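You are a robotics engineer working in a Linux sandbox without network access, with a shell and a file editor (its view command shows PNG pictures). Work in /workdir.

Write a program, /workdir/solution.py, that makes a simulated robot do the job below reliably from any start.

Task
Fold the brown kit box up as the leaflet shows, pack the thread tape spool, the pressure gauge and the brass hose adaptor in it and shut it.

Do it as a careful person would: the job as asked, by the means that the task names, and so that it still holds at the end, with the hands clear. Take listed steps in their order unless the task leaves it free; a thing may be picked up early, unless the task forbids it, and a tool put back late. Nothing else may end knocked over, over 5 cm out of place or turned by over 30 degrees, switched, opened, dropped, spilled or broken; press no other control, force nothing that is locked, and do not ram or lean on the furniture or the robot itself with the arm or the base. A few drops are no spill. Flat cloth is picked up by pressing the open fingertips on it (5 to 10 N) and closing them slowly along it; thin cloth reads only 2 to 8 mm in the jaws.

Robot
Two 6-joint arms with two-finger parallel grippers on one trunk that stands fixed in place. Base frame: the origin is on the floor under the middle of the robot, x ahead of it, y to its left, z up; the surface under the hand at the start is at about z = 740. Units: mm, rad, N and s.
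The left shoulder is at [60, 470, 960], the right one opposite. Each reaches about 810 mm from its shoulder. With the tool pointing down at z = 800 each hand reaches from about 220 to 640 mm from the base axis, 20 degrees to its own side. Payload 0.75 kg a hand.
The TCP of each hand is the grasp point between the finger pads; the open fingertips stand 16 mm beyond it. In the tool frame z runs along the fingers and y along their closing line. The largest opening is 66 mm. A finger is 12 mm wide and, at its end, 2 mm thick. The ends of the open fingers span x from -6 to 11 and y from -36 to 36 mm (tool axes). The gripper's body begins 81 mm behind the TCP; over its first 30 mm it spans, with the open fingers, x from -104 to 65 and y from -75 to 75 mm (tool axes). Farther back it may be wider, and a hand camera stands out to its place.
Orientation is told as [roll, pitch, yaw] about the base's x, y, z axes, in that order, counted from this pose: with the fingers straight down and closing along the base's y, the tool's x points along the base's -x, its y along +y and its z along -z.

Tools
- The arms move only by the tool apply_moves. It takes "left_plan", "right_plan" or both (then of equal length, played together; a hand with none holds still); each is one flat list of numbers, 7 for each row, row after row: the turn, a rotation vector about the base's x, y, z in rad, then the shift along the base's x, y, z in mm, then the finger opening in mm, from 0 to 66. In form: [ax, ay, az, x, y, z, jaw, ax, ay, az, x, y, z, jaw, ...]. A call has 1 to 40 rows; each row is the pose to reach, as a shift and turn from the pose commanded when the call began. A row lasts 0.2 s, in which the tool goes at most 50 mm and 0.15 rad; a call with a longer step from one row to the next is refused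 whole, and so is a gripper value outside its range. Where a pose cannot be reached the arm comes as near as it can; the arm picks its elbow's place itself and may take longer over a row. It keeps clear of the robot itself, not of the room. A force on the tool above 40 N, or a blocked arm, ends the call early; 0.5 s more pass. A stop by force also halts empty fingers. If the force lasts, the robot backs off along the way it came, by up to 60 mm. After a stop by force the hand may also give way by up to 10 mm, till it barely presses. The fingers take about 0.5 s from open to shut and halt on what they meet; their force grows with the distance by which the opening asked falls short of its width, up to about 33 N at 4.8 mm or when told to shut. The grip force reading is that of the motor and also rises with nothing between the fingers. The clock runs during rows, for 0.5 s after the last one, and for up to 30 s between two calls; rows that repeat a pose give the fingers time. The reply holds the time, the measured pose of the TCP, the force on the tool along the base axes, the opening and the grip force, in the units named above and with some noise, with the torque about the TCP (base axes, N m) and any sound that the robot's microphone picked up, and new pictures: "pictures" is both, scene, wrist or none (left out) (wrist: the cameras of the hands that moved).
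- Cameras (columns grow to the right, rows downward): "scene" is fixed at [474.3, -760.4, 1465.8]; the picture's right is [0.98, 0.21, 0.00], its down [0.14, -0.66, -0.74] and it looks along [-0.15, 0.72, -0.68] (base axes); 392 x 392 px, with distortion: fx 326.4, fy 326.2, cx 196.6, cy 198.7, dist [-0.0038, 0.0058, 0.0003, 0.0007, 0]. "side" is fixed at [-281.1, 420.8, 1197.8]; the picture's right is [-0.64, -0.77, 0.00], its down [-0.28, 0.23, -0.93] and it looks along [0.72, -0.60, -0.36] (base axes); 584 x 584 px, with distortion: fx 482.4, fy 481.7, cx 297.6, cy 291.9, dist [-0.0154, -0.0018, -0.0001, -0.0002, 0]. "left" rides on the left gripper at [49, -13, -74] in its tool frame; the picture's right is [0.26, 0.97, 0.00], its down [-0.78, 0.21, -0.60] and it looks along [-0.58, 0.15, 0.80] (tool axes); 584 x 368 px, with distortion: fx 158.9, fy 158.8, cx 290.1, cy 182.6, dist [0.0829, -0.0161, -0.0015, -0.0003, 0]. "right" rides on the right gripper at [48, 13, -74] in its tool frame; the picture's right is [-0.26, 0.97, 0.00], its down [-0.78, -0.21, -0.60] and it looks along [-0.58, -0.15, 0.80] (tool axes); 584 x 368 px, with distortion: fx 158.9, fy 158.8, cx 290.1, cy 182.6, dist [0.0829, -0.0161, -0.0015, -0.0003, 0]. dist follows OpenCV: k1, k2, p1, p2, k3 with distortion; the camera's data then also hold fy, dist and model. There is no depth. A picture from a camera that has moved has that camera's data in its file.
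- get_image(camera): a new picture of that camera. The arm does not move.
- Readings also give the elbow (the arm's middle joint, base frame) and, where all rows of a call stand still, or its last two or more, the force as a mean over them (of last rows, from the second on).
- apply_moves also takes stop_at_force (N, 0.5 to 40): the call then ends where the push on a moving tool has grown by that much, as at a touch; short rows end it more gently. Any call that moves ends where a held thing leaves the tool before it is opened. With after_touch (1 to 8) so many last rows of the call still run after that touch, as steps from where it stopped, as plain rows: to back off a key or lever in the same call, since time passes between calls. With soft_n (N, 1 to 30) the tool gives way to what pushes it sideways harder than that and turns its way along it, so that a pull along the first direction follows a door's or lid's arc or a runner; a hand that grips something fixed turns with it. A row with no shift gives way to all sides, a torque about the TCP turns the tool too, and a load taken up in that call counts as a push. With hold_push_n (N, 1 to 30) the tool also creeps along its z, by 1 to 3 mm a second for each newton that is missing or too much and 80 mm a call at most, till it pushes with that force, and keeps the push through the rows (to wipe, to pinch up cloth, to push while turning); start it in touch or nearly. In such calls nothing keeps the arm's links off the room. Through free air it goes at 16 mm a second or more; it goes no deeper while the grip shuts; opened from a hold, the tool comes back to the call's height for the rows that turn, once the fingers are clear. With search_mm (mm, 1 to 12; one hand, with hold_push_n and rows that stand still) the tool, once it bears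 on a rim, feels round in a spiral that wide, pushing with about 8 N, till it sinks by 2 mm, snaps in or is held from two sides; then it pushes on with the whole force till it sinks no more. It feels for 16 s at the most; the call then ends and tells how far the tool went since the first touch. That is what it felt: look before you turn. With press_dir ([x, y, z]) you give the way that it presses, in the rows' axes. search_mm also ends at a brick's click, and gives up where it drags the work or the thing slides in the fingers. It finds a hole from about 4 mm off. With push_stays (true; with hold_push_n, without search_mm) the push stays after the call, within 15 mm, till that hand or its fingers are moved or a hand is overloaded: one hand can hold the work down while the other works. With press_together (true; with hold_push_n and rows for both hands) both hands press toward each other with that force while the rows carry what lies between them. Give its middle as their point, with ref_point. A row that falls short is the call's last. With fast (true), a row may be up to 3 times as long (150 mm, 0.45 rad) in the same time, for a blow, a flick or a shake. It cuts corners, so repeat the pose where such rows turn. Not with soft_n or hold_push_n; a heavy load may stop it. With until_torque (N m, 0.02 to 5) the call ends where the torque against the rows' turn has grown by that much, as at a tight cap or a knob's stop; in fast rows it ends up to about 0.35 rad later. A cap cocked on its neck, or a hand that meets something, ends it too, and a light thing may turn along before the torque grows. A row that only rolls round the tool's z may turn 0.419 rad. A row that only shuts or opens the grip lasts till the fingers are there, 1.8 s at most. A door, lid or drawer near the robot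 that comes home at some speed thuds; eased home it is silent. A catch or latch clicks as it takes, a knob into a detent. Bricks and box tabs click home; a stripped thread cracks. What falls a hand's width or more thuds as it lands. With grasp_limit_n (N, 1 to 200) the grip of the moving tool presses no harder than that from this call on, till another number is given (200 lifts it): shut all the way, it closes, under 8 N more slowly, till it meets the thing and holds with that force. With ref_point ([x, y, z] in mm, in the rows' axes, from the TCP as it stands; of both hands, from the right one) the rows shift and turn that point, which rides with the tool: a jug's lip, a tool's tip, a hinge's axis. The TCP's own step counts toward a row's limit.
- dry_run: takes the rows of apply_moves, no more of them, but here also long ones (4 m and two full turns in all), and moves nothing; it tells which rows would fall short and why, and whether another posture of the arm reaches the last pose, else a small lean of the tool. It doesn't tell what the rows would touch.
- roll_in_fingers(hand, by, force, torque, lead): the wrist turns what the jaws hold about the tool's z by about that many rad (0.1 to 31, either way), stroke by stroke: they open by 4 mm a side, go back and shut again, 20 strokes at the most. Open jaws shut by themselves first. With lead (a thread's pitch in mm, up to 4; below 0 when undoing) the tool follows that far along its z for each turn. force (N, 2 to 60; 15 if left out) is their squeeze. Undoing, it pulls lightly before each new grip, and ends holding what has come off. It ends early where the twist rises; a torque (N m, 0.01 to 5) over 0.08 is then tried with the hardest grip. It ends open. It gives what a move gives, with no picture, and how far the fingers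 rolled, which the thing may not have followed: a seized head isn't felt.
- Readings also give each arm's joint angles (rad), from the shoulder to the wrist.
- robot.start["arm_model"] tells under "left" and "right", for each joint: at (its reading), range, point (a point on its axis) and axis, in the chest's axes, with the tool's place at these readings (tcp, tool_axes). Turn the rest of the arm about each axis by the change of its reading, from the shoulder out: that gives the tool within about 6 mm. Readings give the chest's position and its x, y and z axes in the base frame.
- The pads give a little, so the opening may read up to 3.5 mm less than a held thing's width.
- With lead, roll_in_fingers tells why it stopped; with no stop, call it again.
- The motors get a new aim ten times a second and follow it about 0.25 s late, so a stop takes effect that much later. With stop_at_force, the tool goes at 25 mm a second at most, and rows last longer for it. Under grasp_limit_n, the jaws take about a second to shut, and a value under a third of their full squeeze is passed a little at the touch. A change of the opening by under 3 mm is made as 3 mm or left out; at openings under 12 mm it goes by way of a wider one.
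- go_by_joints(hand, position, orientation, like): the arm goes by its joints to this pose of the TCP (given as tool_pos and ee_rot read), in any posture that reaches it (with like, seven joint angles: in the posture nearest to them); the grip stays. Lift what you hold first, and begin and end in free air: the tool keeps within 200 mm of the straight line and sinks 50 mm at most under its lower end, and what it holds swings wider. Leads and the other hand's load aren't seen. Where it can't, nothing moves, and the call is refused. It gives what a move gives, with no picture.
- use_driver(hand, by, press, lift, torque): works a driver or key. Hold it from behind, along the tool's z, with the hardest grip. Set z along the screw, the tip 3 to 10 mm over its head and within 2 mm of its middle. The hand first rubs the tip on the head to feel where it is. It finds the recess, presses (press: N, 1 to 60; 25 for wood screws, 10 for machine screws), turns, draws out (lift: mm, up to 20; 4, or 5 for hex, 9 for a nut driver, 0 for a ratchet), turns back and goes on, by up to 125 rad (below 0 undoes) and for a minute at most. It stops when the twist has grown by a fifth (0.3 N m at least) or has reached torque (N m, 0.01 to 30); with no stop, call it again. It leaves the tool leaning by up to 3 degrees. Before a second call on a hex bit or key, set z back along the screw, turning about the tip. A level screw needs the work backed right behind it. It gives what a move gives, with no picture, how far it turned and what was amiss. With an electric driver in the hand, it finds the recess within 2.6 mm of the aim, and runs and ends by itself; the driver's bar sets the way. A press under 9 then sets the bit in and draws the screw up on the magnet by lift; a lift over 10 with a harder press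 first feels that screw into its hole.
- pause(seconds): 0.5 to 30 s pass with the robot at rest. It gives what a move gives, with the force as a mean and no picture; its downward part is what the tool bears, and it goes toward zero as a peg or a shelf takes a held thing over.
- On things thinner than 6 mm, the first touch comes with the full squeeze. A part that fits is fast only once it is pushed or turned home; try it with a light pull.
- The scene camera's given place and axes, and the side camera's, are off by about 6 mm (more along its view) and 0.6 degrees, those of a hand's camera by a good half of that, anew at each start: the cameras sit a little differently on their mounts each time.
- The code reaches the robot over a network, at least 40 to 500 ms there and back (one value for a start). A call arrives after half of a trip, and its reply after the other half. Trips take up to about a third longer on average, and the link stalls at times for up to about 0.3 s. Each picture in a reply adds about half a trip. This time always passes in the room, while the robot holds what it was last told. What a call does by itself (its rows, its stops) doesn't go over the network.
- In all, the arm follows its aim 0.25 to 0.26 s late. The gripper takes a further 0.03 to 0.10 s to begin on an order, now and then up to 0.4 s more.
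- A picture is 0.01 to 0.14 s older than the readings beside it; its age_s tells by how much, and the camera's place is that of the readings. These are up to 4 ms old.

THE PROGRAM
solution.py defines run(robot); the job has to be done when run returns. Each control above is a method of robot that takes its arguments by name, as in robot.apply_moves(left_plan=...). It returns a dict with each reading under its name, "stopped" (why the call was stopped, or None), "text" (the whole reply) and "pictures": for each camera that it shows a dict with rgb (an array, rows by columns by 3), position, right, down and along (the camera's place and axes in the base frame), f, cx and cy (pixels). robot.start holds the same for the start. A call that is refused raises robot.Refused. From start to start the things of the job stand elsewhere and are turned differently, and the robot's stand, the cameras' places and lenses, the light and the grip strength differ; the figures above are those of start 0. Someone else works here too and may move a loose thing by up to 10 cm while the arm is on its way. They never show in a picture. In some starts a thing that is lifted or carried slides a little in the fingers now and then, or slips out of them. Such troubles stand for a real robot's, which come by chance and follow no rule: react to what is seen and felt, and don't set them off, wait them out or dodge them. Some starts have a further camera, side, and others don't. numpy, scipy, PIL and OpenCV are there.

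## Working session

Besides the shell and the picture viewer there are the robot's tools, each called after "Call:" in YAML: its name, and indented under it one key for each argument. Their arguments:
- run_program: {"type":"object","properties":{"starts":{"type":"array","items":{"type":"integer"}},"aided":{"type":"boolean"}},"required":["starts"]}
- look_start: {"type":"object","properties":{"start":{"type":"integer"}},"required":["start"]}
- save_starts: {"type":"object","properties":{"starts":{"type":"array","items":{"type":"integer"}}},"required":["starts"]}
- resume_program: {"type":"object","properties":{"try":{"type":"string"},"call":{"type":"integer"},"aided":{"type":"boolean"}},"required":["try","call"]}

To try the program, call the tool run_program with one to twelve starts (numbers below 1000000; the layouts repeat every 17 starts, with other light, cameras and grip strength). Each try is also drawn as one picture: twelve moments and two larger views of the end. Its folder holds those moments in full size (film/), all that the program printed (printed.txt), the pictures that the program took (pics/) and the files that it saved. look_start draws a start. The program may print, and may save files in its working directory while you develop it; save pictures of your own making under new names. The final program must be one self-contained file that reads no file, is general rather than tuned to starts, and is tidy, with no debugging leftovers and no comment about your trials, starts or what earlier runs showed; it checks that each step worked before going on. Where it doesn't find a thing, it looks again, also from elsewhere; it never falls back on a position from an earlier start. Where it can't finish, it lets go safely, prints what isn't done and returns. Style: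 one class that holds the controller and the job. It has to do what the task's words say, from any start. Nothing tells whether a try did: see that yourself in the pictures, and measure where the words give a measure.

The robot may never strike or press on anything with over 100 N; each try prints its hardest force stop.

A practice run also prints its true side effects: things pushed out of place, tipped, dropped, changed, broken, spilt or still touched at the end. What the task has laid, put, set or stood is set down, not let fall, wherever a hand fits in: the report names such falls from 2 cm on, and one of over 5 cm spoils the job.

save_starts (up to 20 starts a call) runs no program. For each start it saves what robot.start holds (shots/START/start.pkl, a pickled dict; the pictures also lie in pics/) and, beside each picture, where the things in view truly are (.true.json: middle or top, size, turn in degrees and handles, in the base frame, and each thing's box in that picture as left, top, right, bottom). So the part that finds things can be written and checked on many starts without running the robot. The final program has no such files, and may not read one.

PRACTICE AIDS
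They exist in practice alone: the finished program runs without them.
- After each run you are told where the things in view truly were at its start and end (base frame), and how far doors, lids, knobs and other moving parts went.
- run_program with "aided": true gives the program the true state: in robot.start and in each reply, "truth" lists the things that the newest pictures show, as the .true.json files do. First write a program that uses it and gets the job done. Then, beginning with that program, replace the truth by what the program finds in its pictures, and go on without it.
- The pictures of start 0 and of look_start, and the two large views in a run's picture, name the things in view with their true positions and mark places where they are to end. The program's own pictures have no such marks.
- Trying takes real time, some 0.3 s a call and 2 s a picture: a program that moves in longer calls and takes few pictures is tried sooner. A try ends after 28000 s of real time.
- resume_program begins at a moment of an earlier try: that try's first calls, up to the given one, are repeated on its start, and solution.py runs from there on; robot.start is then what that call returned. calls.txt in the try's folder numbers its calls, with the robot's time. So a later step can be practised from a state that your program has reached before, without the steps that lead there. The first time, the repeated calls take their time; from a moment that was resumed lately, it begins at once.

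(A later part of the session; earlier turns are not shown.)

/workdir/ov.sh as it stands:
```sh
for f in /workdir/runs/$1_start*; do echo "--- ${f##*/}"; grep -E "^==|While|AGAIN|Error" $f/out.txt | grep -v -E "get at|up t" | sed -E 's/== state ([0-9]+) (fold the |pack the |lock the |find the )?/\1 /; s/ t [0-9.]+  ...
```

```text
truly, at the start (base frame, mm): brown kit box middle [471.0, 42.0, 741.0], turned 23.0 degrees; thread tape spool middle [488.0, -285.0, 749.0], turned 95.0 degrees; brown kit box inside top [470.0, 43.0, 743.0], turned 23.0 degrees; pressure gauge middle [323.0, -227.0, 750.0], turned 61.0 degrees; brass hose adaptor middle [413.0, -236.0, 751.0], turned -122.0 degrees; brown kit box left back ear middle [336.0, 83.0, 741.0], turned to 0.0 degrees (shut 90.0, open 0.0); brown kit box left side middle [372.0, -1.0, 741.0], turned to -0.0 degrees (shut 90.0, open 0.0); brown kit box left lid wing middle [310.0, 171.0, 741.0], turned to 0.0 degrees (shut 90.0, open 0.0); brown kit box left front ear middle [409.0, -86.0, 741.0], turned to -0.0 degrees (shut 90.0, open 0.0); brown kit box back wall middle [434.0, 126.0, 741.0], turned to -0.0 degrees (shut 90.0, open 0.0); brown kit box lid middle [399.0, 206.0, 741.0], turned to -0.0 degrees (shut 90.0, open 0.0); brown kit box front wall middle [507.0, -43.0, 741.0], turned to -0.0 degrees (shut 90.0, open 0.0); brown kit box wall top middle [519.0, -69.0, 741.0], turned to -0.0 degrees (shut 90.0, open 0.0); brown kit box lid flap middle [366.0, 282.0, 741.0], turned to 0.0 degrees (shut 90.0, open 0.0); brown kit box inner wall middle [530.0, -95.0, 741.0], turned to -0.0 degrees (shut 90.0, open 0.0); brown kit box right back ear middle [532.0, 169.0, 741.0], turned to 0.0 degrees (shut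 90.0, open 0.0)
truly, at the end (base frame, mm): thread tape spool middle [348.0, -56.0, 752.0], turned -25.0 degrees; brown kit box wall top middle [375.0, -120.0, 793.0], turned to 80.6 degrees (shut 90.0, open 0.0); brown kit box front wall middle [374.0, -124.0, 767.0], turned to 89.5 degrees (shut 90.0, open 0.0); brown kit box left front ear middle [323.0, -114.0, 767.0], turned to 89.6 degrees (shut 90.0, open 0.0); brown kit box inner wall middle [375.0, -116.0, 768.0], turned to 98.5 degrees (shut 90.0, open 0.0); brown kit box lid flap middle [376.0, -112.0, 765.0], turned to 84.4 degrees (shut 90.0, open 0.0); brown kit box lid middle [383.0, -50.0, 789.0], turned to 95.3 degrees (shut 90.0, open 0.0); brown kit box left side middle [302.0, -47.0, 767.0], turned to 90.9 degrees (shut 90.0, open 0.0); brown kit box left lid wing middle [307.0, -43.0, 770.0], turned to 91.8 degrees (shut 90.0, open 0.0); brown kit box right side middle [463.0, -67.0, 767.0], turned to 90.9 degrees (shut 90.0, open 0.0); brown kit box left back ear middle [338.0, 12.0, 767.0], turned to 89.5 degrees (shut 90.0, open 0.0); brown kit box back wall middle [391.0, 10.0, 767.0], turned to 87.7 degrees (shut 90.0, open 0.0)
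truly, parts that move: brown kit box left back ear turns from 90 (shut) to 0 (open) degrees: 0 at the start, -67.9 to 148.8 on the way, 89.5 at the end; brown kit box left side turns from 90 (shut) to 0 (open) degrees: -0 at the start, -0 to 157.6 on the way, 90.9 at the end; brown kit box left lid wing turns from 90 (shut) to 0 (open) degrees: 0 at the start, 0 to 155.5 on the way, 91.8 at the end; brown kit box left front ear turns from 90 (shut) to 0 (open) degrees: -0 at the start, -68 to 148.1 on the way, 89.6 at the end; brown kit box back wall turns from 90 (shut) to 0 (open) degrees: -0 at the start, -1.7 to 90.5 on the way, 87.7 at the end; brown kit box lid turns from 90 (shut) to 0 (open) degrees: -0 at the start, -0.4 to 95.3 on the way, 95.3 at the end; brown kit box front wall turns from 90 (shut) to 0 (open) degrees: -0 at the start, -2.2 to 90.5 on the way, 89.5 at the end; brown kit box wall top turns from 90 (shut) to 0 (open) degrees: -0 at the start, -0.6 to 98.4 on the way, 80.6 at the end

start 49: the program ran to its end; ended at 1279 s after 421 calls; force stops 0; side effects: none; picture: runs/068_start49/film.png
truly, at the start (base frame, mm): brown kit box middle [427.0, -18.0, 741.0], turned 40.0 degrees; thread tape spool middle [587.0, -231.0, 749.0], turned -88.0 degrees; brown kit box inside top [426.0, -16.0, 743.0], turned 40.0 degrees; pressure gauge middle [256.0, -244.0, 750.0], turned 160.0 degrees; brass hose adaptor middle [465.0, -306.0, 751.0], turned 10.0 degrees; brown kit box back wall middle [368.0, 53.0, 741.0], turned to -0.0 degrees (shut 90.0, open 0.0); brown kit box lid middle [313.0, 120.0, 741.0], turned to -0.0 degrees (shut 90.0, open 0.0); brown kit box left back ear middle [286.0, -16.0, 741.0],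 turned to 0.0 degrees (shut 90.0, open 0.0); brown kit box left lid wing middle [237.0, 61.0, 741.0], turned to 0.0 degrees (shut 90.0, open 0.0); brown kit box left front ear middle [404.0, -157.0, 741.0], turned to -0.0 degrees (shut 90.0, open 0.0); brown kit box right back ear middle [451.0, 121.0, 741.0], turned to 0.0 degrees (shut 90.0, open 0.0); brown kit box left side middle [345.0, -86.0, 741.0], turned to -0.0 degrees (shut 90.0, open 0.0); brown kit box right lid wing middle [385.0, 184.0, 741.0], turned to 0.0 degrees (shut 90.0, open 0.0); brown kit box lid flap middle [260.0, 184.0, 741.0], turned to 0.0 degrees (shut 90.0, open 0.0); brown kit box right side middle [510.0, 51.0, 741.0], turned to -0.0 degrees (shut 90.0, open 0.0); brown kit box inner wall middle [523.0, -133.0, 741.0], turned to -0.0 degrees (shut 90.0, open 0.0)
truly, at the end (base frame, mm): brown kit box middle [404.0, -48.0, 741.0], turned -4.0 degrees; brown kit box inside top [405.0, -46.0, 743.0], turned -4.0 degrees; brass hose adaptor middle [412.0, -25.0, 754.0], turned 177.0 degrees; brown kit box wall top middle [401.0, -112.0, 793.0], turned to 82.8 degrees (shut 90.0, open 0.0); brown kit box front wall middle [400.0, -115.0, 767.0], turned to 89.5 degrees (shut 90.0, open 0.0); brown kit box inner wall middle [401.0, -108.0, 768.0], turned to 96.3 degrees (shut 90.0, open 0.0); brown kit box lid flap middle [401.0, -103.0, 765.0], turned to 84.4 degrees (shut 90.0, open 0.0); brown kit box lid middle [405.0, -41.0, 789.0], turned to 95.3 degrees (shut 90.0, open 0.0); brown kit box left side middle [323.0, -43.0, 767.0], turned to 90.7 degrees (shut 90.0, open 0.0); brown kit box left lid wing middle [331.0, -39.0, 770.0], turned to 98.7 degrees (shut 90.0, open 0.0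); brown kit box left back ear middle [356.0, 18.0, 767.0], turned to 89.5 degrees (shut 90.0, open 0.0); brown kit box right side middle [486.0, -53.0, 767.0], turned to 90.2 degrees (shut 90.0, open 0.0); brown kit box back wall middle [409.0, 19.0, 767.0], turned to 87.8 degrees (shut 90.0, open 0.0); brown kit box right back ear middle [461.0, 12.0, 767.0], turned to 89.5 degrees (shut 90.0, open 0.0)
truly, parts that move: brown kit box back wall turns from 90 (shut) to 0 (open) degrees: -0 at the start, -3 to 90.5 on the way, 87.8 at the end; brown kit box lid turns from 90 (shut) to 0 (open) degrees: -0 at the start, -0.1 to 95.3 on the way, 95.3 at the end; brown kit box left back ear turns from 90 (shut) to 0 (open) degrees: 0 at the start, -66.8 to 146.7 on the way, 89.5 at the end; brown kit box left lid wing turns from 90 (shut) to 0 (open) degrees: 0 at the start, 0 to 166.9 on the way, 98.7 at the end; brown kit box left front ear turns from 90 (shut) to 0 (open) degrees: -0 at the start, -66.8 to 148.8 on the way, 89.6 at the end; brown kit box right back ear turns from 90 (shut) to 0 (open) degrees: 0 at the start, -71 to 146.8 on the way, 89.5 at the end; brown kit box left side turns from 90 (shut) to 0 (open) degrees: -0 at the start, -0 to 157.3 on the way, 90.7 at the end; brown kit box right lid wing turns from 90 (shut) to 0 (open) degrees: 0 at the start, 0 to 162.1 on the way, 96 at the end

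start 50: the program ran to its end; ended at 1399 s after 512 calls; force stops 0; side effects: none; picture: runs/068_start50/film.png
truly, at the start (base frame, mm): brown kit box middle [368.0, 129.0, 741.0], turned 5.0 degrees; thread tape spool middle [422.0, -295.0, 749.0], turned 153.0 degrees; brown kit box inside top [368.0, 131.0, 743.0], turned 5.0 degrees; pressure gauge middle [330.0, -232.0, 750.0], turned -83.0 degrees; brass hose adaptor middle [226.0, -224.0, 751.0], turned -155.0 degrees; brown kit box front wall middle [377.0, 37.0, 741.0], turned to -0.0 degrees (shut 90.0, open 0.0); brown kit box wall top middle [380.0, 8.0, 741.0], turned to -0.0 degrees (shut 90.0, open 0.0); brown kit box left front ear middle [270.0, 27.0, 741.0], turned to -0.0 degrees (shut 90.0, open 0.0); brown kit box left side middle [262.0, 119.0, 741.0], turned to -0.0 degrees (shut 90.0, open 0.0); brown kit box inner wall middle [382.0, -20.0, 741.0], turned to -0.0 degrees (shut 90.0, open 0.0); brown kit box back wall middle [360.0, 221.0, 741.0], turned to -0.0 degrees (shut 90.0, open 0.0); brown kit box right front ear middle [484.0, 47.0, 741.0], turned to -0.0 degrees (shut 90.0, open 0.0); brown kit box right side middle [475.0, 139.0, 741.0], turned to -0.0 degrees (shut 90.0, open 0.0); brown kit box left back ear middle [254.0, 211.0, 741.0], turned to 0.0 degrees (shut 90.0, open 0.0); brown kit box right back ear middle [467.0, 230.0, 741.0], turned to 0.0 degrees (shut 90.0, open 0.0); brown kit box lid middle [352.0, 308.0, 741.0], turned to -0.0 degrees (shut 90.0, open 0.0)
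truly, at the end (base frame, mm): brown kit box wall top middle [417.0, -136.0, 793.0], turned to 83.2 degrees (shut 90.0, open 0.0); brown kit box front wall middle [417.0, -140.0, 767.0], turned to 89.5 degrees (shut 90.0, open 0.0); brown kit box inner wall middle [416.0, -132.0, 768.0], turned to 95.9 degrees (shut 90.0, open 0.0); brown kit box lid flap middle [416.0, -128.0, 768.0], turned to 85.8 degrees (shut 90.0, open 0.0); brown kit box left side middle [331.0, -79.0, 767.0], turned to 90.7 degrees (shut 90.0, open 0.0); brown kit box left lid wing middle [336.0, -74.0, 772.0], turned to 94.2 degrees (shut 90.0, open 0.0); brown kit box lid middle [412.0, -66.0, 791.0], turned to 93.9 degrees (shut 90.0, open 0.0); brown kit box right side middle [493.0, -67.0, 767.0], turned to 90.5 degrees (shut 90.0, open 0.0); brown kit box left back ear middle [355.0, -13.0, 767.0], turned to 89.5 degrees (shut 90.0, open 0.0); brown kit box back wall middle [407.0, -5.0, 767.0], turned to 87.6 degrees (shut 90.0, open 0.0)
truly, parts that move: brown kit box front wall turns from 90 (shut) to 0 (open) degrees: -0 at the start, -3.6 to 90.5 on the way, 89.5 at the end; brown kit box wall top turns from 90 (shut) to 0 (open) degrees: -0 at the start, -0.2 to 98.4 on the way, 83.2 at the end; brown kit box left front ear turns from 90 (shut) to 0 (open) degrees: -0 at the start, -72 to 148.3 on the way, 89.6 at the end; brown kit box left side turns from 90 (shut) to 0 (open) degrees: -0 at the start, -0 to 158.9 on the way, 90.7 at the end; brown kit box inner wall turns from 90 (shut) to 0 (open) degrees: -0 at the start, -0.4 to 108.9 on the way, 95.9 at the end; brown kit box back wall turns from 90 (shut) to 0 (open) degrees: -0 at the start, -4.4 to 90.5 on the way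, 87.6 at the end; brown kit box right front ear turns from 90 (shut) to 0 (open) degrees: -0 at the start, -75.6 to 146.9 on the way, 89.6 at the end; brown kit box right side turns from 90 (shut) to 0 (open) degrees: -0 at the start, -0 to 160 on the way, 90.5 at the end

start 51: the program ran to its end; ended at 1324 s after 415 calls; force stops 0; side effects: none; picture: runs/068_start51/film.png
truly, at the start (base frame, mm): brown kit box middle [438.0, 68.0, 741.0], turned 159.0 degrees; thread tape spool middle [402.0, -331.0, 749.0], turned -169.0 degrees; brown kit box inside top [437.0, 67.0, 743.0], turned 159.0 degrees; pressure gauge middle [629.0, -266.0, 750.0], turned -35.0 degrees; brass hose adaptor middle [312.0, -283.0, 751.0], turned 146.0 degrees; brown kit box right back ear middle [305.0, 20.0, 741.0], turned to 0.0 degrees (shut 90.0, open 0.0); brown kit box right lid wing middle [284.0, -69.0, 741.0], turned to 0.0 degrees (shut 90.0, open 0.0); brown kit box right side middle [337.0, 106.0, 741.0], turned to -0.0 degrees (shut 90.0, open 0.0); brown kit box back wall middle [405.0, -18.0, 741.0], turned to -0.0 degrees (shut 90.0, open 0.0); brown kit box lid middle [375.0, -100.0, 741.0], turned to -0.0 degrees (shut 90.0, open 0.0); brown kit box right front ear middle [370.0, 192.0, 741.0], turned to -0.0 degrees (shut 90.0, open 0.0); brown kit box lid flap middle [346.0, -177.0, 741.0], turned to 0.0 degrees (shut 90.0, open 0.0); brown kit box left back ear middle [506.0, -55.0, 741.0], turned to 0.0 degrees (shut 90.0, open 0.0); brown kit box front wall middle [470.0, 155.0, 741.0], turned to -0.0 degrees (shut 90.0, open 0.0); brown kit box left lid wing middle [464.0, -136.0, 741.0], turned to 0.0 degrees (shut 90.0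, open 0.0); brown kit box left side middle [538.0, 31.0, 741.0], turned to -0.0 degrees (shut 90.0, open 0.0)
truly, at the end (base frame, mm): brown kit box middle [404.0, -47.0, 741.0], turned 6.0 degrees; thread tape spool middle [365.0, -57.0, 752.0], turned 18.0 degrees; brown kit box inside top [403.0, -45.0, 743.0], turned 6.0 degrees; pressure gauge middle [445.0, -56.0, 753.0], turned -85.0 degrees; brass hose adaptor middle [406.0, -9.0, 754.0], turned -166.0 degrees; brown kit box wall top middle [410.0, -110.0, 793.0], turned to 82.1 degrees (shut 90.0, open 0.0); brown kit box front wall middle [410.0, -113.0, 767.0], turned to 89.5 degrees (shut 90.0, open 0.0); brown kit box inner wall middle [410.0, -106.0, 768.0], turned to 97.0 degrees (shut 90.0, open 0.0); brown kit box lid flap middle [409.0, -101.0, 766.0], turned to 85.1 degrees (shut 90.0, open 0.0); brown kit box left side middle [323.0, -55.0, 767.0], turned to 91.0 degrees (shut 90.0, open 0.0); brown kit box left lid wing middle [328.0, -49.0, 771.0], turned to 95.4 degrees (shut 90.0, open 0.0); brown kit box lid middle [403.0, -39.0, 790.0], turned to 94.6 degrees (shut 90.0, open 0.0); brown kit box back wall middle [397.0, 21.0, 767.0], turned to 87.7 degrees (shut 90.0, open 0.0); brown kit box left back ear middle [345.0, 11.0, 766.0], turned to 89.5 degrees (shut 90.0, open 0.0); brown kit box right back ear middle [450.0, 22.0, 767.0], turned to 89.5 degrees (shut 90.0, open 0.0); brown kit box right lid wing middle [479.0, -34.0, 771.0], turned to 92.0 degrees (shut 90.0, open 0.0)
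truly, parts that move: brown kit box right back ear turns from 90 (shut) to 0 (open) degrees: 0 at the start, -63.5 to 148.7 on the way, 89.5 at the end; brown kit box right lid wing turns from 90 (shut) to 0 (open) degrees: 0 at the start, 0 to 156.1 on the way, 92 at the end; brown kit box right side turns from 90 (shut) to 0 (open) degrees: -0 at the start, -0 to 156.2 on the way, 89.8 at the end; brown kit box back wall turns from 90 (shut) to 0 (open) degrees: -0 at the start, -3.5 to 90.5 on the way, 87.7 at the end; brown kit box lid turns from 90 (shut) to 0 (open) degrees: -0 at the start, -0.3 to 94.6 on the way, 94.6 at the end; brown kit box right front ear turns from 90 (shut) to 0 (open) degrees: -0 at the start, -63.5 to 148.7 on the way, 89.6 at the end; brown kit box lid flap turns from 90 (shut) to 0 (open) degrees: 0 at the start, 0 to 112.3 on the way, 85.1 at the end; brown kit box left back ear turns from 90 (shut) to 0 (open) degrees: 0 at the start, -72.2 to 147 on the way, 89.5 at the end

start 52: the program ran to its end; ended at 1104 s after 354 calls; force stops 0; side effects: none; picture: runs/068_start52/film.png
truly, at the start (base frame, mm): brown kit box middle [472.0, -32.0, 741.0], turned 15.0 degrees; thread tape spool middle [560.0, -259.0, 749.0], turned 38.0 degrees; brown kit box inside top [471.0, -30.0, 743.0], turned 15.0 degrees; pressure gauge middle [325.0, -250.0, 750.0], turned 152.0 degrees; brass hose adaptor middle [379.0, -329.0, 751.0], turned -64.0 degrees; brown kit box left back ear middle [345.0, 30.0, 741.0], turned to 0.0 degrees (shut 90.0, open 0.0); brown kit box left lid wing middle [333.0, 120.0, 741.0], turned to 0.0 degrees (shut 90.0, open 0.0); brown kit box back wall middle [448.0, 57.0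, 741.0], turned to -0.0 degrees (shut 90.0, open 0.0); brown kit box lid middle [426.0, 141.0, 741.0], turned to -0.0 degrees (shut 90.0, open 0.0); brown kit box left side middle [368.0, -59.0, 741.0], turned to -0.0 degrees (shut 90.0, open 0.0); brown kit box lid flap middle [405.0, 221.0, 741.0], turned to 0.0 degrees (shut 90.0, open 0.0); brown kit box right lid wing middle [518.0, 169.0, 741.0], turned to 0.0 degrees (shut 90.0, open 0.0); brown kit box right back ear middle [552.0, 84.0, 741.0], turned to 0.0 degrees (shut 90.0, open 0.0); brown kit box left front ear middle [392.0, -149.0, 741.0], turned to -0.0 degrees (shut 90.0, open 0.0); brown kit box front wall middle [495.0, -121.0, 741.0], turned to -0.0 degrees (shut 90.0, open 0.0); brown kit box right side middle [575.0, -5.0, 741.0], turned to -0.0 degrees (shut 90.0, open 0.0)
truly, at the end (base frame, mm): brown kit box middle [416.0, -59.0, 741.0], turned -1.0 degrees; thread tape spool middle [377.0, -63.0, 752.0], turned 142.0 degrees; brown kit box inside top [416.0, -58.0, 743.0], turned -1.0 degrees; pressure gauge middle [446.0, -71.0, 753.0], turned -90.0 degrees; brass hose adaptor middle [422.0, -28.0, 754.0], turned -4.0 degrees; brown kit box wall top middle [415.0, -123.0, 793.0], turned to 82.4 degrees (shut 90.0, open 0.0); brown kit box front wall middle [415.0, -126.0, 767.0], turned to 89.5 degrees (shut 90.0, open 0.0); brown kit box inner wall middle [416.0, -119.0, 768.0], turned to 96.7 degrees (shut 90.0, open 0.0); brown kit box lid flap middle [416.0, -115.0, 765.0], turned to 84.4 degrees (shut 90.0, open 0.0); brown kit box left side middle [336.0, -58.0, 767.0], turned to 91.5 degrees (shut 90.0, open 0.0); brown kit box left lid wing middle [341.0, -53.0, 770.0],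 turned to 94.7 degrees (shut 90.0, open 0.0); brown kit box lid middle [417.0, -52.0, 789.0], turned to 95.3 degrees (shut 90.0, open 0.0); brown kit box right lid wing middle [492.0, -55.0, 770.0], turned to 94.8 degrees (shut 90.0, open 0.0); brown kit box right side middle [498.0, -61.0, 767.0], turned to 90.0 degrees (shut 90.0, open 0.0); brown kit box left back ear middle [365.0, 5.0, 766.0], turned to 89.5 degrees (shut 90.0, open 0.0); brown kit box back wall middle [418.0, 8.0, 767.0], turned to 87.7 degrees (shut 90.0, open 0.0)
truly, parts that move: brown kit box left back ear turns from 90 (shut) to 0 (open) degrees: 0 at the start, -69.8 to 149.5 on the way, 89.5 at the end; brown kit box left lid wing turns from 90 (shut) to 0 (open) degrees: 0 at the start, 0 to 160.4 on the way, 94.7 at the end; brown kit box back wall turns from 90 (shut) to 0 (open) degrees: -0 at the start, -3.7 to 90.5 on the way, 87.7 at the end; brown kit box lid turns from 90 (shut) to 0 (open) degrees: -0 at the start, -0.3 to 95.4 on the way, 95.3 at the end; brown kit box left side turns from 90 (shut) to 0 (open) degrees: -0 at the start, -0 to 158.2 on the way, 91.5 at the end; brown kit box lid flap turns from 90 (shut) to 0 (open) degrees: 0 at the start, 0 to 109.1 on the way, 84.4 at the end; brown kit box right lid wing turns from 90 (shut) to 0 (open) degrees: 0 at the start, 0 to 160.6 on the way, 94.8 at the end; brown kit box right back ear turns from 90 (shut) to 0 (open) degrees: 0 at the start, -73.1 to 147.9 on the way, 89.5 at the end

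start 53: the program ran to its end; ended at 1613 s after 531 calls; force stops 1, the hardest at 40 N; side effects: none; picture: runs/068_start53/film.png
truly, at the start (base frame, mm): brown kit box middle [425.0, 62.0, 741.0], turned 22.0 degrees; thread tape spool middle [266.0, -309.0, 749.0], turned 54.0 degrees; brown kit box inside top [425.0, 64.0, 743.0], turned 22.0 degrees; pressure gauge middle [513.0, -219.0, 750.0], turned -68.0 degrees; brass hose adaptor middle [422.0, -228.0, 751.0], turned -55.0 degrees; brown kit box left side middle [326.0, 21.0, 741.0], turned to -0.0 degrees (shut 90.0, open 0.0); brown kit box left back ear middle [291.0, 106.0, 741.0], turned to 0.0 degrees (shut 90.0, open 0.0); brown kit box left front ear middle [362.0, -64.0, 741.0], turned to -0.0 degrees (shut 90.0, open 0.0); brown kit box back wall middle [390.0, 148.0, 741.0], turned to -0.0 degrees (shut 90.0, open 0.0); brown kit box left lid wing middle [267.0, 194.0, 741.0], turned to 0.0 degrees (shut 90.0, open 0.0); brown kit box front wall middle [460.0, -23.0, 741.0], turned to -0.0 degrees (shut 90.0, open 0.0); brown kit box lid middle [357.0, 228.0, 741.0], turned to -0.0 degrees (shut 90.0, open 0.0); brown kit box wall top middle [471.0, -50.0, 741.0], turned to -0.0 degrees (shut 90.0, open 0.0); brown kit box inner wall middle [482.0, -76.0, 741.0], turned to -0.0 degrees (shut 90.0, open 0.0); brown kit box right side middle [524.0, 103.0, 741.0], turned to -0.0 degrees (shut 90.0, open 0.0); brown kit box right back ear middle [489.0, 188.0, 741.0], turned to 0.0 degrees (shut 90.0, open 0.0)
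truly, at the end (base frame, mm): brown kit box middle [401.0, -86.0, 741.0], turned -3.0 degrees; thread tape spool middle [362.0, -90.0, 752.0], turned -172.0 degrees; brass hose adaptor middle [412.0, -55.0, 754.0], turned -122.0 degrees; brown kit box wall top middle [398.0, -149.0, 793.0], turned to 81.8 degrees (shut 90.0, open 0.0); brown kit box front wall middle [398.0, -152.0, 767.0], turned to 89.5 degrees (shut 90.0, open 0.0); brown kit box inner wall middle [399.0, -145.0, 768.0], turned to 97.4 degrees (shut 90.0, open 0.0); brown kit box lid flap middle [399.0, -141.0, 765.0], turned to 84.4 degrees (shut 90.0, open 0.0); brown kit box left side middle [320.0, -82.0, 767.0], turned to 89.9 degrees (shut 90.0, open 0.0); brown kit box lid middle [402.0, -79.0, 789.0], turned to 95.3 degrees (shut 90.0, open 0.0); brown kit box left lid wing middle [327.0, -77.0, 770.0], turned to 96.1 degrees (shut 90.0, open 0.0); brown kit box right side middle [483.0, -90.0, 767.0], turned to 90.0 degrees (shut 90.0, open 0.0); brown kit box left back ear middle [351.0, -20.0, 767.0], turned to 89.5 degrees (shut 90.0, open 0.0); brown kit box back wall middle [405.0, -18.0, 767.0], turned to 87.7 degrees (shut 90.0, open 0.0)
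truly, parts that move: brown kit box left side turns from 90 (shut) to 0 (open) degrees: -0 at the start, -0 to 154.1 on the way, 89.9 at the end; brown kit box left back ear turns from 90 (shut) to 0 (open) degrees: 0 at the start, -56.7 to 147.4 on the way, 89.5 at the end; brown kit box left front ear turns from 90 (shut) to 0 (open) degrees: -0 at the start, -56.8 to 148.7 on the way, 89.6 at the end; brown kit box back wall turns from 90 (shut) to 0 (open) degrees: -0 at the start, -4.1 to 90.5 on the way, 87.7 at the end; brown kit box left lid wing turns from 90 (shut) to 0 (open) degrees: 0 at the start, -0.1 to 162.2 on the way, 96.1 at the end; brown kit box front wall turns from 90 (shut) to 0 (open) degrees: -0 at the start, -4.7 to 90.5 on the way, 89.5 at the end; brown kit box lid turns from 90 (shut) to 0 (open) degrees: -0 at the start, -0.2 to 95.3 on the way, 95.3 at the end; brown kit box wall top turns from 90 (shut) to 0 (open) degrees: -0 at the start, -1.1 to 97.6 on the way, 81.8 at the end

start 54: the program ran to its end; ended at 1681 s after 602 calls; force stops 0; side effects: none; picture: runs/068_start54/film.png
truly, at the start (base frame, mm): brown kit box middle [321.0, 303.0, 741.0], turned 63.0 degrees; thread tape spool middle [540.0, 185.0, 749.0], turned -106.0 degrees; brown kit box inside top [320.0, 304.0, 743.0], turned 63.0 degrees; pressure gauge middle [512.0, -57.0, 750.0], turned 97.0 degrees; brass hose adaptor middle [324.0, -6.0, 751.0], turned -124.0 degrees; leaflet middle [557.0, 517.0, 873.0], turned -39.0 degrees; brown kit box right side middle [370.0, 399.0, 741.0], turned to -0.0 degrees (shut 90.0, open 0.0); brown kit box right front ear middle [452.0, 357.0, 741.0], turned to -0.0 degrees (shut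 90.0, open 0.0); brown kit box front wall middle [404.0, 261.0, 741.0], turned to -0.0 degrees (shut 90.0, open 0.0); brown kit box wall top middle [430.0, 248.0, 741.0], turned to -0.0 degrees (shut 90.0, open 0.0); brown kit box left front ear middle [356.0, 166.0, 741.0], turned to -0.0 degrees (shut 90.0, open 0.0); brown kit box right back ear middle [288.0, 440.0, 741.0], turned to 0.0 degrees (shut 90.0, open 0.0); brown kit box inner wall middle [455.0, 236.0, 741.0], turned to -0.0 degrees (shut 90.0, open 0.0); brown kit box back wall middle [239.0, 344.0, 741.0], turned to -0.0 degrees (shut 90.0, open 0.0); brown kit box left side middle [273.0, 207.0, 741.0], turned to -0.0 degrees (shut 90.0, open 0.0); brown kit box right lid wing middle [202.0, 470.0, 741.0], turned to 0.0 degrees (shut 90.0, open 0.0)
truly, at the end (base frame, mm): brown kit box middle [427.0, 98.0, 741.0], turned 10.0 degrees; brown kit box inside top [427.0, 99.0, 743.0], turned 10.0 degrees; brass hose adaptor middle [430.0, 125.0, 754.0], turned -104.0 degrees; brown kit box left back ear middle [364.0, 151.0, 766.0], turned to 89.5 degrees (shut 90.0, open 0.0); brown kit box back wall middle [415.0, 164.0, 767.0], turned to 87.7 degrees (shut 90.0, open 0.0); brown kit box right back ear middle [468.0, 170.0, 767.0], turned to 89.5 degrees (shut 90.0, open 0.0); leaflet middle [557.0, 517.0, 873.0], turned -39.0 degrees; brown kit box lid middle [426.0, 105.0, 790.0], turned to 94.2 degrees (shut 90.0, open 0.0); brown kit box left side middle [347.0, 83.0, 767.0], turned to 91.2 degrees (shut 90.0, open 0.0); brown kit box right lid wing middle [499.0, 115.0, 772.0], turned to 98.0 degrees (shut 90.0, open 0.0); brown kit box right side middle [507.0, 112.0, 767.0], turned to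 90.0 degrees (shut 90.0, open 0.0); brown kit box wall top middle [438.0, 35.0, 793.0], turned to 81.8 degrees (shut 90.0, open 0.0); brown kit box lid flap middle [437.0, 43.0, 767.0], turned to 85.5 degrees (shut 90.0, open 0.0); brown kit box inner wall middle [437.0, 39.0, 768.0], turned to 97.3 degrees (shut 90.0, open 0.0); brown kit box front wall middle [439.0, 32.0, 767.0], turned to 89.5 degrees (shut 90.0, open 0.0)
truly, parts that move: brown kit box right side turns from 90 (shut) to 0 (open) degrees: -0 at the start, -0 to 162 on the way, 90 at the end; brown kit box right front ear turns from 90 (shut) to 0 (open) degrees: -0 at the start, -76.2 to 147.8 on the way, 89.6 at the end; brown kit box front wall turns from 90 (shut) to 0 (open) degrees: -0 at the start, -4.9 to 90.5 on the way, 89.5 at the end; brown kit box wall top turns from 90 (shut) to 0 (open) degrees: -0 at the start, -0 to 98.6 on the way, 81.8 at the end; brown kit box left front ear turns from 90 (shut) to 0 (open) degrees: -0 at the start, -70.1 to 148.3 on the way, 89.6 at the end; brown kit box right back ear turns from 90 (shut) to 0 (open) degrees: 0 at the start, -76.6 to 147.1 on the way, 89.5 at the end; brown kit box inner wall turns from 90 (shut) to 0 (open) degrees: -0 at the start, -0 to 108.1 on the way, 97.3 at the end; brown kit box back wall turns from 90 (shut) to 0 (open) degrees: -0 at the start, -3.4 to 90.5 on the way, 87.7 at the end

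start 55: the program ran to its end; ended at 1345 s after 453 calls; force stops 0; side effects: none; picture: runs/068_start55/film.png
truly, at the start (base frame, mm): brown kit box middle [445.0, 195.0, 741.0], turned 25.0 degrees; thread tape spool middle [495.0, -53.0, 749.0], turned -102.0 degrees; brown kit box inside top [444.0, 196.0, 743.0], turned 25.0 degrees; pressure gauge middle [605.0, -101.0, 750.0], turned 75.0 degrees; brass hose adaptor middle [407.0, -2.0, 751.0], turned -58.0 degrees; brown kit box back wall middle [406.0, 278.0, 741.0], turned to -0.0 degrees (shut 90.0, open 0.0); brown kit box left front ear middle [387.0, 66.0, 741.0], turned to -0.0 degrees (shut 90.0, open 0.0); brown kit box left back ear middle [309.0, 233.0, 741.0], turned to 0.0 degrees (shut 90.0, open 0.0); brown kit box left side middle [348.0, 150.0, 741.0], turned to -0.0 degrees (shut 90.0, open 0.0); brown kit box lid middle [369.0, 357.0, 741.0], turned to -0.0 degrees (shut 90.0, open 0.0); brown kit box left lid wing middle [281.0, 319.0, 741.0], turned to 0.0 degrees (shut 90.0, open 0.0); brown kit box right back ear middle [503.0, 323.0, 741.0], turned to 0.0 degrees (shut 90.0, open 0.0); brown kit box inner wall middle [508.0, 59.0, 741.0], turned to -0.0 degrees (shut 90.0, open 0.0); brown kit box front wall middle [484.0, 111.0, 741.0], turned to -0.0 degrees (shut 90.0, open 0.0); brown kit box right side middle [542.0, 240.0, 741.0], turned to -0.0 degrees (shut 90.0, open 0.0); brown kit box wall top middle [496.0, 85.0, 741.0], turned to -0.0 degrees (shut 90.0, open 0.0)
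truly, at the end (base frame, mm): brown kit box middle [484.0, 118.0, 741.0], turned 173.0 degrees; thread tape spool middle [520.0, 115.0, 752.0], turned -173.0 degrees; brown kit box inside top [483.0, 117.0, 743.0], turned 173.0 degrees; pressure gauge middle [450.0, 132.0, 753.0], turned 83.0 degrees; brass hose adaptor middle [471.0, 96.0, 754.0], turned 49.0 degrees; brown kit box wall top middle [491.0, 181.0, 793.0], turned to 84.5 degrees (shut 90.0, open 0.0); brown kit box right side middle [403.0, 128.0, 767.0], turned to 90.6 degrees (shut 90.0, open 0.0); brown kit box front wall middle [491.0, 185.0, 767.0], turned to 89.5 degrees (shut 90.0, open 0.0); brown kit box inner wall middle [491.0, 178.0, 768.0], turned to 94.7 degrees (shut 90.0, open 0.0); brown kit box right lid wing middle [408.0, 122.0, 770.0], turned to 95.4 degrees (shut 90.0, open 0.0); brown kit box lid flap middle [490.0, 173.0, 765.0], turned to 84.4 degrees (shut 90.0, open 0.0); leaflet middle [611.0, 444.0, 873.0], turned -46.0 degrees; brown kit box lid middle [483.0, 111.0, 789.0], turned to 95.3 degrees (shut 90.0, open 0.0); brown kit box right back ear middle [424.0, 61.0, 767.0], turned to 89.5 degrees (shut 90.0, open 0.0); brown kit box back wall middle [476.0, 51.0, 767.0], turned to 87.7 degrees (shut 90.0, open 0.0); brown kit box left lid wing middle [558.0, 104.0, 770.0], turned to 95.7 degrees (shut 90.0, open 0.0)
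truly, parts that move: brown kit box back wall turns from 90 (shut) to 0 (open) degrees: -0 at the start, -1.7 to 90.5 on the way, 87.7 at the end; brown kit box left front ear turns from 90 (shut) to 0 (open) degrees: -0 at the start, -59.4 to 149.5 on the way, 89.6 at the end; brown kit box left back ear turns from 90 (shut) to 0 (open) degrees: 0 at the start, -63 to 146.8 on the way, 89.5 at the end; brown kit box left side turns from 90 (shut) to 0 (open) degrees: -0 at the start, -0 to 156 on the way, 89.8 at the end; brown kit box lid turns from 90 (shut) to 0 (open) degrees: -0 at the start, -0.5 to 95.3 on the way, 95.3 at the end; brown kit box left lid wing turns from 90 (shut) to 0 (open) degrees: 0 at the start, 0 to 162.3 on the way, 95.7 at the end; brown kit box right back ear turns from 90 (shut) to 0 (open) degrees: 0 at the start, -73.3 to 146.9 on the way, 89.5 at the end; brown kit box inner wall turns from 90 (shut) to 0 (open) degrees: -0 at the start, -0.1 to 102 on the way, 94.7 at the end
```

```bash
cd /workdir; sh ov.sh 068 | fold -w 250; for r in runs/068*; do echo $r; grep -E "stopped|thud|The job|The box is" $r/out.txt | cut -c1-220; done
```

```text
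--- 068_start45
14 things;52 side+;88 side-;104 fe+;122 be+;138 fe-;156 be-;[201] AGAIN;[220] AGAIN;238 front wall;255 flap;[273] AGAIN;295 wing+;319 wing-;339 raise the lid;!!the adaptor is out of reach.;379 adaptor;412 spool;427 gauge;431 check the contents;457 sh
ut the lid;

--- 068_start46
14 things;48 side-;82 side+;97 fe+;113 fe-;132 be-;155 be+;[194] AGAIN;[214] AGAIN;[239] AGAIN;259 front wall;284 flap;305 wing+;333 wing-;352 raise the lid;372 adaptor;383 spool;398 gauge;399 check the contents;425 shut the lid;

--- 068_start47
14 things;84 side-;106 side+;121 fe+;142 be+;154 be-;173 fe-;[216] AGAIN;235 front wall;252 flap;272 wing+;[298] AGAIN;320 wing-;[343] AGAIN;356 raise the lid;368 adaptor;401 spool;444 gauge;445 check the contents;473 shut the lid;

--- 068_start48
!!the blank is not clearly to be seen.;!!the blank is not clearly to be seen.;!!the blank is not clearly to be seen.;!!the blank is not clearly to be seen.;!!the blank is not clearly to be seen.;!!the blank is not clearly to be seen.;!!the blank is n
ot clearly to be seen.;!!the blank is not clearly to be seen.;118 things;147 side-;173 side+;190 be-;202 fe+;219 fe-;239 be+;[277] AGAIN;[299] AGAIN;[318] AGAIN;[356] AGAIN;[377] AGAIN;397 front wall;418 flap;435 wing+;[457] AGAIN;485 wing-;506 raise
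 the lid;523 adaptor;534 spool;545 gauge;546 check the contents;568 shut the lid;

--- 068_start49
14 things;45 side-;70 side+;84 fe+;104 be+;116 be-;131 fe-;[166] AGAIN;[182] AGAIN;[205] AGAIN;[226] AGAIN;245 front wall;266 flap;287 wing+;337 wing-;354 raise the lid;371 adaptor;384 spool;395 gauge;396 check the contents;418 shut the lid;

--- 068_start50
14 things;47 side+;76 side-;95 fe+;111 be-;130 fe-;151 be+;[204] AGAIN;[223] AGAIN;[246] AGAIN;267 front wall;293 flap;316 wing+;346 wing-;364 raise the lid;381 adaptor;396 spool;407 gauge;[431] AGAIN;[455] AGAIN;[483] AGAIN;486 check the contents;51
0 shut the lid;

--- 068_start51
14 things;44 side+;66 side-;81 fe-;97 be+;116 fe+;129 be-;[161] AGAIN;[179] AGAIN;[202] AGAIN;[223] AGAIN;242 front wall;260 flap;282 wing-;[305] AGAIN;325 wing+;347 raise the lid;364 adaptor;379 spool;390 gauge;391 check the contents;413 shut the li
d;

--- 068_start52
14 things;38 side-;60 side+;80 be-;92 fe+;114 fe-;136 be+;[168] AGAIN;[186] AGAIN;207 front wall;229 flap;247 wing+;271 wing-;289 raise the lid;306 adaptor;317 spool;328 gauge;329 check the contents;351 shut the lid;

--- 068_start53
14 things;32 side+;64 side-;78 be+;92 fe-;106 be-;125 fe+;[164] AGAIN;[182] AGAIN;199 front wall;!!a move ended early (out of reach, approached as far as the arm can: row 10 (row 10: the arm would meet the robot's body; short by 9.0 mm and 0.017 rad)
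).;[245] AGAIN;260 flap;[278] AGAIN;!!row 4 (right hand):  40 N;334 wing+;[358] AGAIN;[376] AGAIN;[400] AGAIN;420 wing-;440 raise the lid;457 adaptor;468 spool;!!the gauge is out of reach.;!!the gauge is out of reach.;505 gauge;506 check the contents
;528 shut the lid;

--- 068_start54
14 things;!!the parts are in the way.;157 side-;!!the box has moved.;216 side+;232 fe+;254 be+;268 be-;284 fe-;[332] AGAIN;[355] AGAIN;!!the gauge does not stay in view.;411 front wall;449 flap;478 wing-;503 wing+;[520] AGAIN;531 raise the lid;549 ad
aptor;560 spool;572 gauge;573 check the contents;600 shut the lid;

--- 068_start55
14 things;81 side-;102 side+;123 be-;136 be+;165 fe+;185 fe-;[225] AGAIN;[243] AGAIN;[264] AGAIN;281 front wall;298 flap;314 wing+;341 wing-;360 raise the lid;376 adaptor;399 spool;423 gauge;424 check the contents;450 shut the lid;

runs/068_start45
The box is folded, packed and shut.
runs/068_start46
The box is folded, packed and shut.
runs/068_start47
The box is folded, packed and shut.
runs/068_start48
   [389] stopped stopped in row 8 (right hand): the held thing left the tool; the commanded pose is now the measured one [-0.2, -0.3, 0.4] [0.8, 1.0, 1.9]
The box is folded, packed and shut.
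runs/068_start49
   [159] stopped stopped in row 8 (right hand): the held thing left the tool; the commanded pose is now the measured one [-2.7, 2.5, 0.7] [-2.8, -2.6, 1.0]
The box is folded, packed and shut.
runs/068_start50
   [216] stopped stopped in row 8 (right hand): the held thing left the tool; the commanded pose is now the measured one [1.3, 0.2, 0.2] [-1.9, -2.3, 0.2]
The box is folded, packed and shut.
runs/068_start51
   [154] stopped stopped in row 8 (left hand): the held thing left the tool; the commanded pose is now the measured one [1.0, -1.0, 1.6] [2.5, 3.3, 0.8]
The box is folded, packed and shut.
runs/068_start52
The box is folded, packed and shut.
runs/068_start53
   [293] stopped stopped in row 4 (right hand): the force on the tool passed its limit at 40 N (the readings are from after the stop) (hand on the other arm); the commanded pose is now the measured one [0.4, -0.3, 0.1] [
While trying to fold the wing+: a move ended early (stopped in row 4 (right hand): the force on the tool passed its limit at 40 N (the readings are from after the stop) (hand on the other arm); the commanded pose is now 
The box is folded, packed and shut.
runs/068_start54
The box is folded, packed and shut.
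runs/068_start55
The box is folded, packed and shut.
```

```bash
cd /workdir; wc -l part_*.py core.py; cat build.sh; cat final.py; cat lg.sh; cat ov.sh
```

```text
   281 part_head.py
  1067 part_job.py
   192 part_motion.py
   371 part_plan.py
   399 part_vision.py
  2310 core.py
  4620 total
cd /workdir; cat part_head.py part_motion.py part_vision.py part_plan.py part_job.py > core.py
import ast,re,sys
src=open('core.py').read(); lines=src.split('\n'); drop=set()
for node in ast.walk(ast.parse(src)):
    if isinstance(node,ast.Expr) and isinstance(node.value,ast.Call) and isinstance(node.value.func,ast.Attribute) and node.value.func.attr in('note','probe','keep') and getattr(node.value.func.value,'id','')=='self':
        drop|=set(range(node.lineno-1,node.end_lineno))
out='\n'.join(l for i,l in enumerate(lines) if i not in drop and not l.endswith('# dev'))
ast.parse(out); assert not re.search(r'self\.(note|probe|keep|true_)',out)
open(sys.argv[1],'w').write(out); print(len(out.split('\n')),'lines')
# lg.sh RUN from to [width]
awk -v a=$2 -v b=$3 '{ if (match($0,/^ *\[[0-9]+\]/)) {s=substr($0,RSTART,RLENGTH); gsub(/[^0-9]/,"",s); n=s+0} if (n>=a && n<=b) print }' /workdir/runs/$1/out.txt | grep -v -E "${5:-\] (watch|tour|DONE)}" | sed -E 's/ box \([^)]*\)//; s/\.0\b//g' | cut -c1-${4:-210}
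for f in /workdir/runs/$1_start*; do echo "--- ${f##*/}"; grep -E "^==|While|AGAIN|Error" $f/out.txt | grep -v -E "get at|up t" | sed -E 's/== state ([0-9]+) (fold the |pack the |lock the |find the )?/\1 /; s/ t [0-9.]+ cpu [0-9]+//; s/While trying to [a-z ]+[+-]?: /!!/; s/a move ended early \(stopped in //; s/ \(the readings.*//; s/; the commanded.*//; s/the force on the tool passed its limit at//; s/AGAIN .*/AGAIN/; s/front ear/fe/; s/back ear/be/' | tr '\n' ';' | cut -c1-1100; echo; done
```

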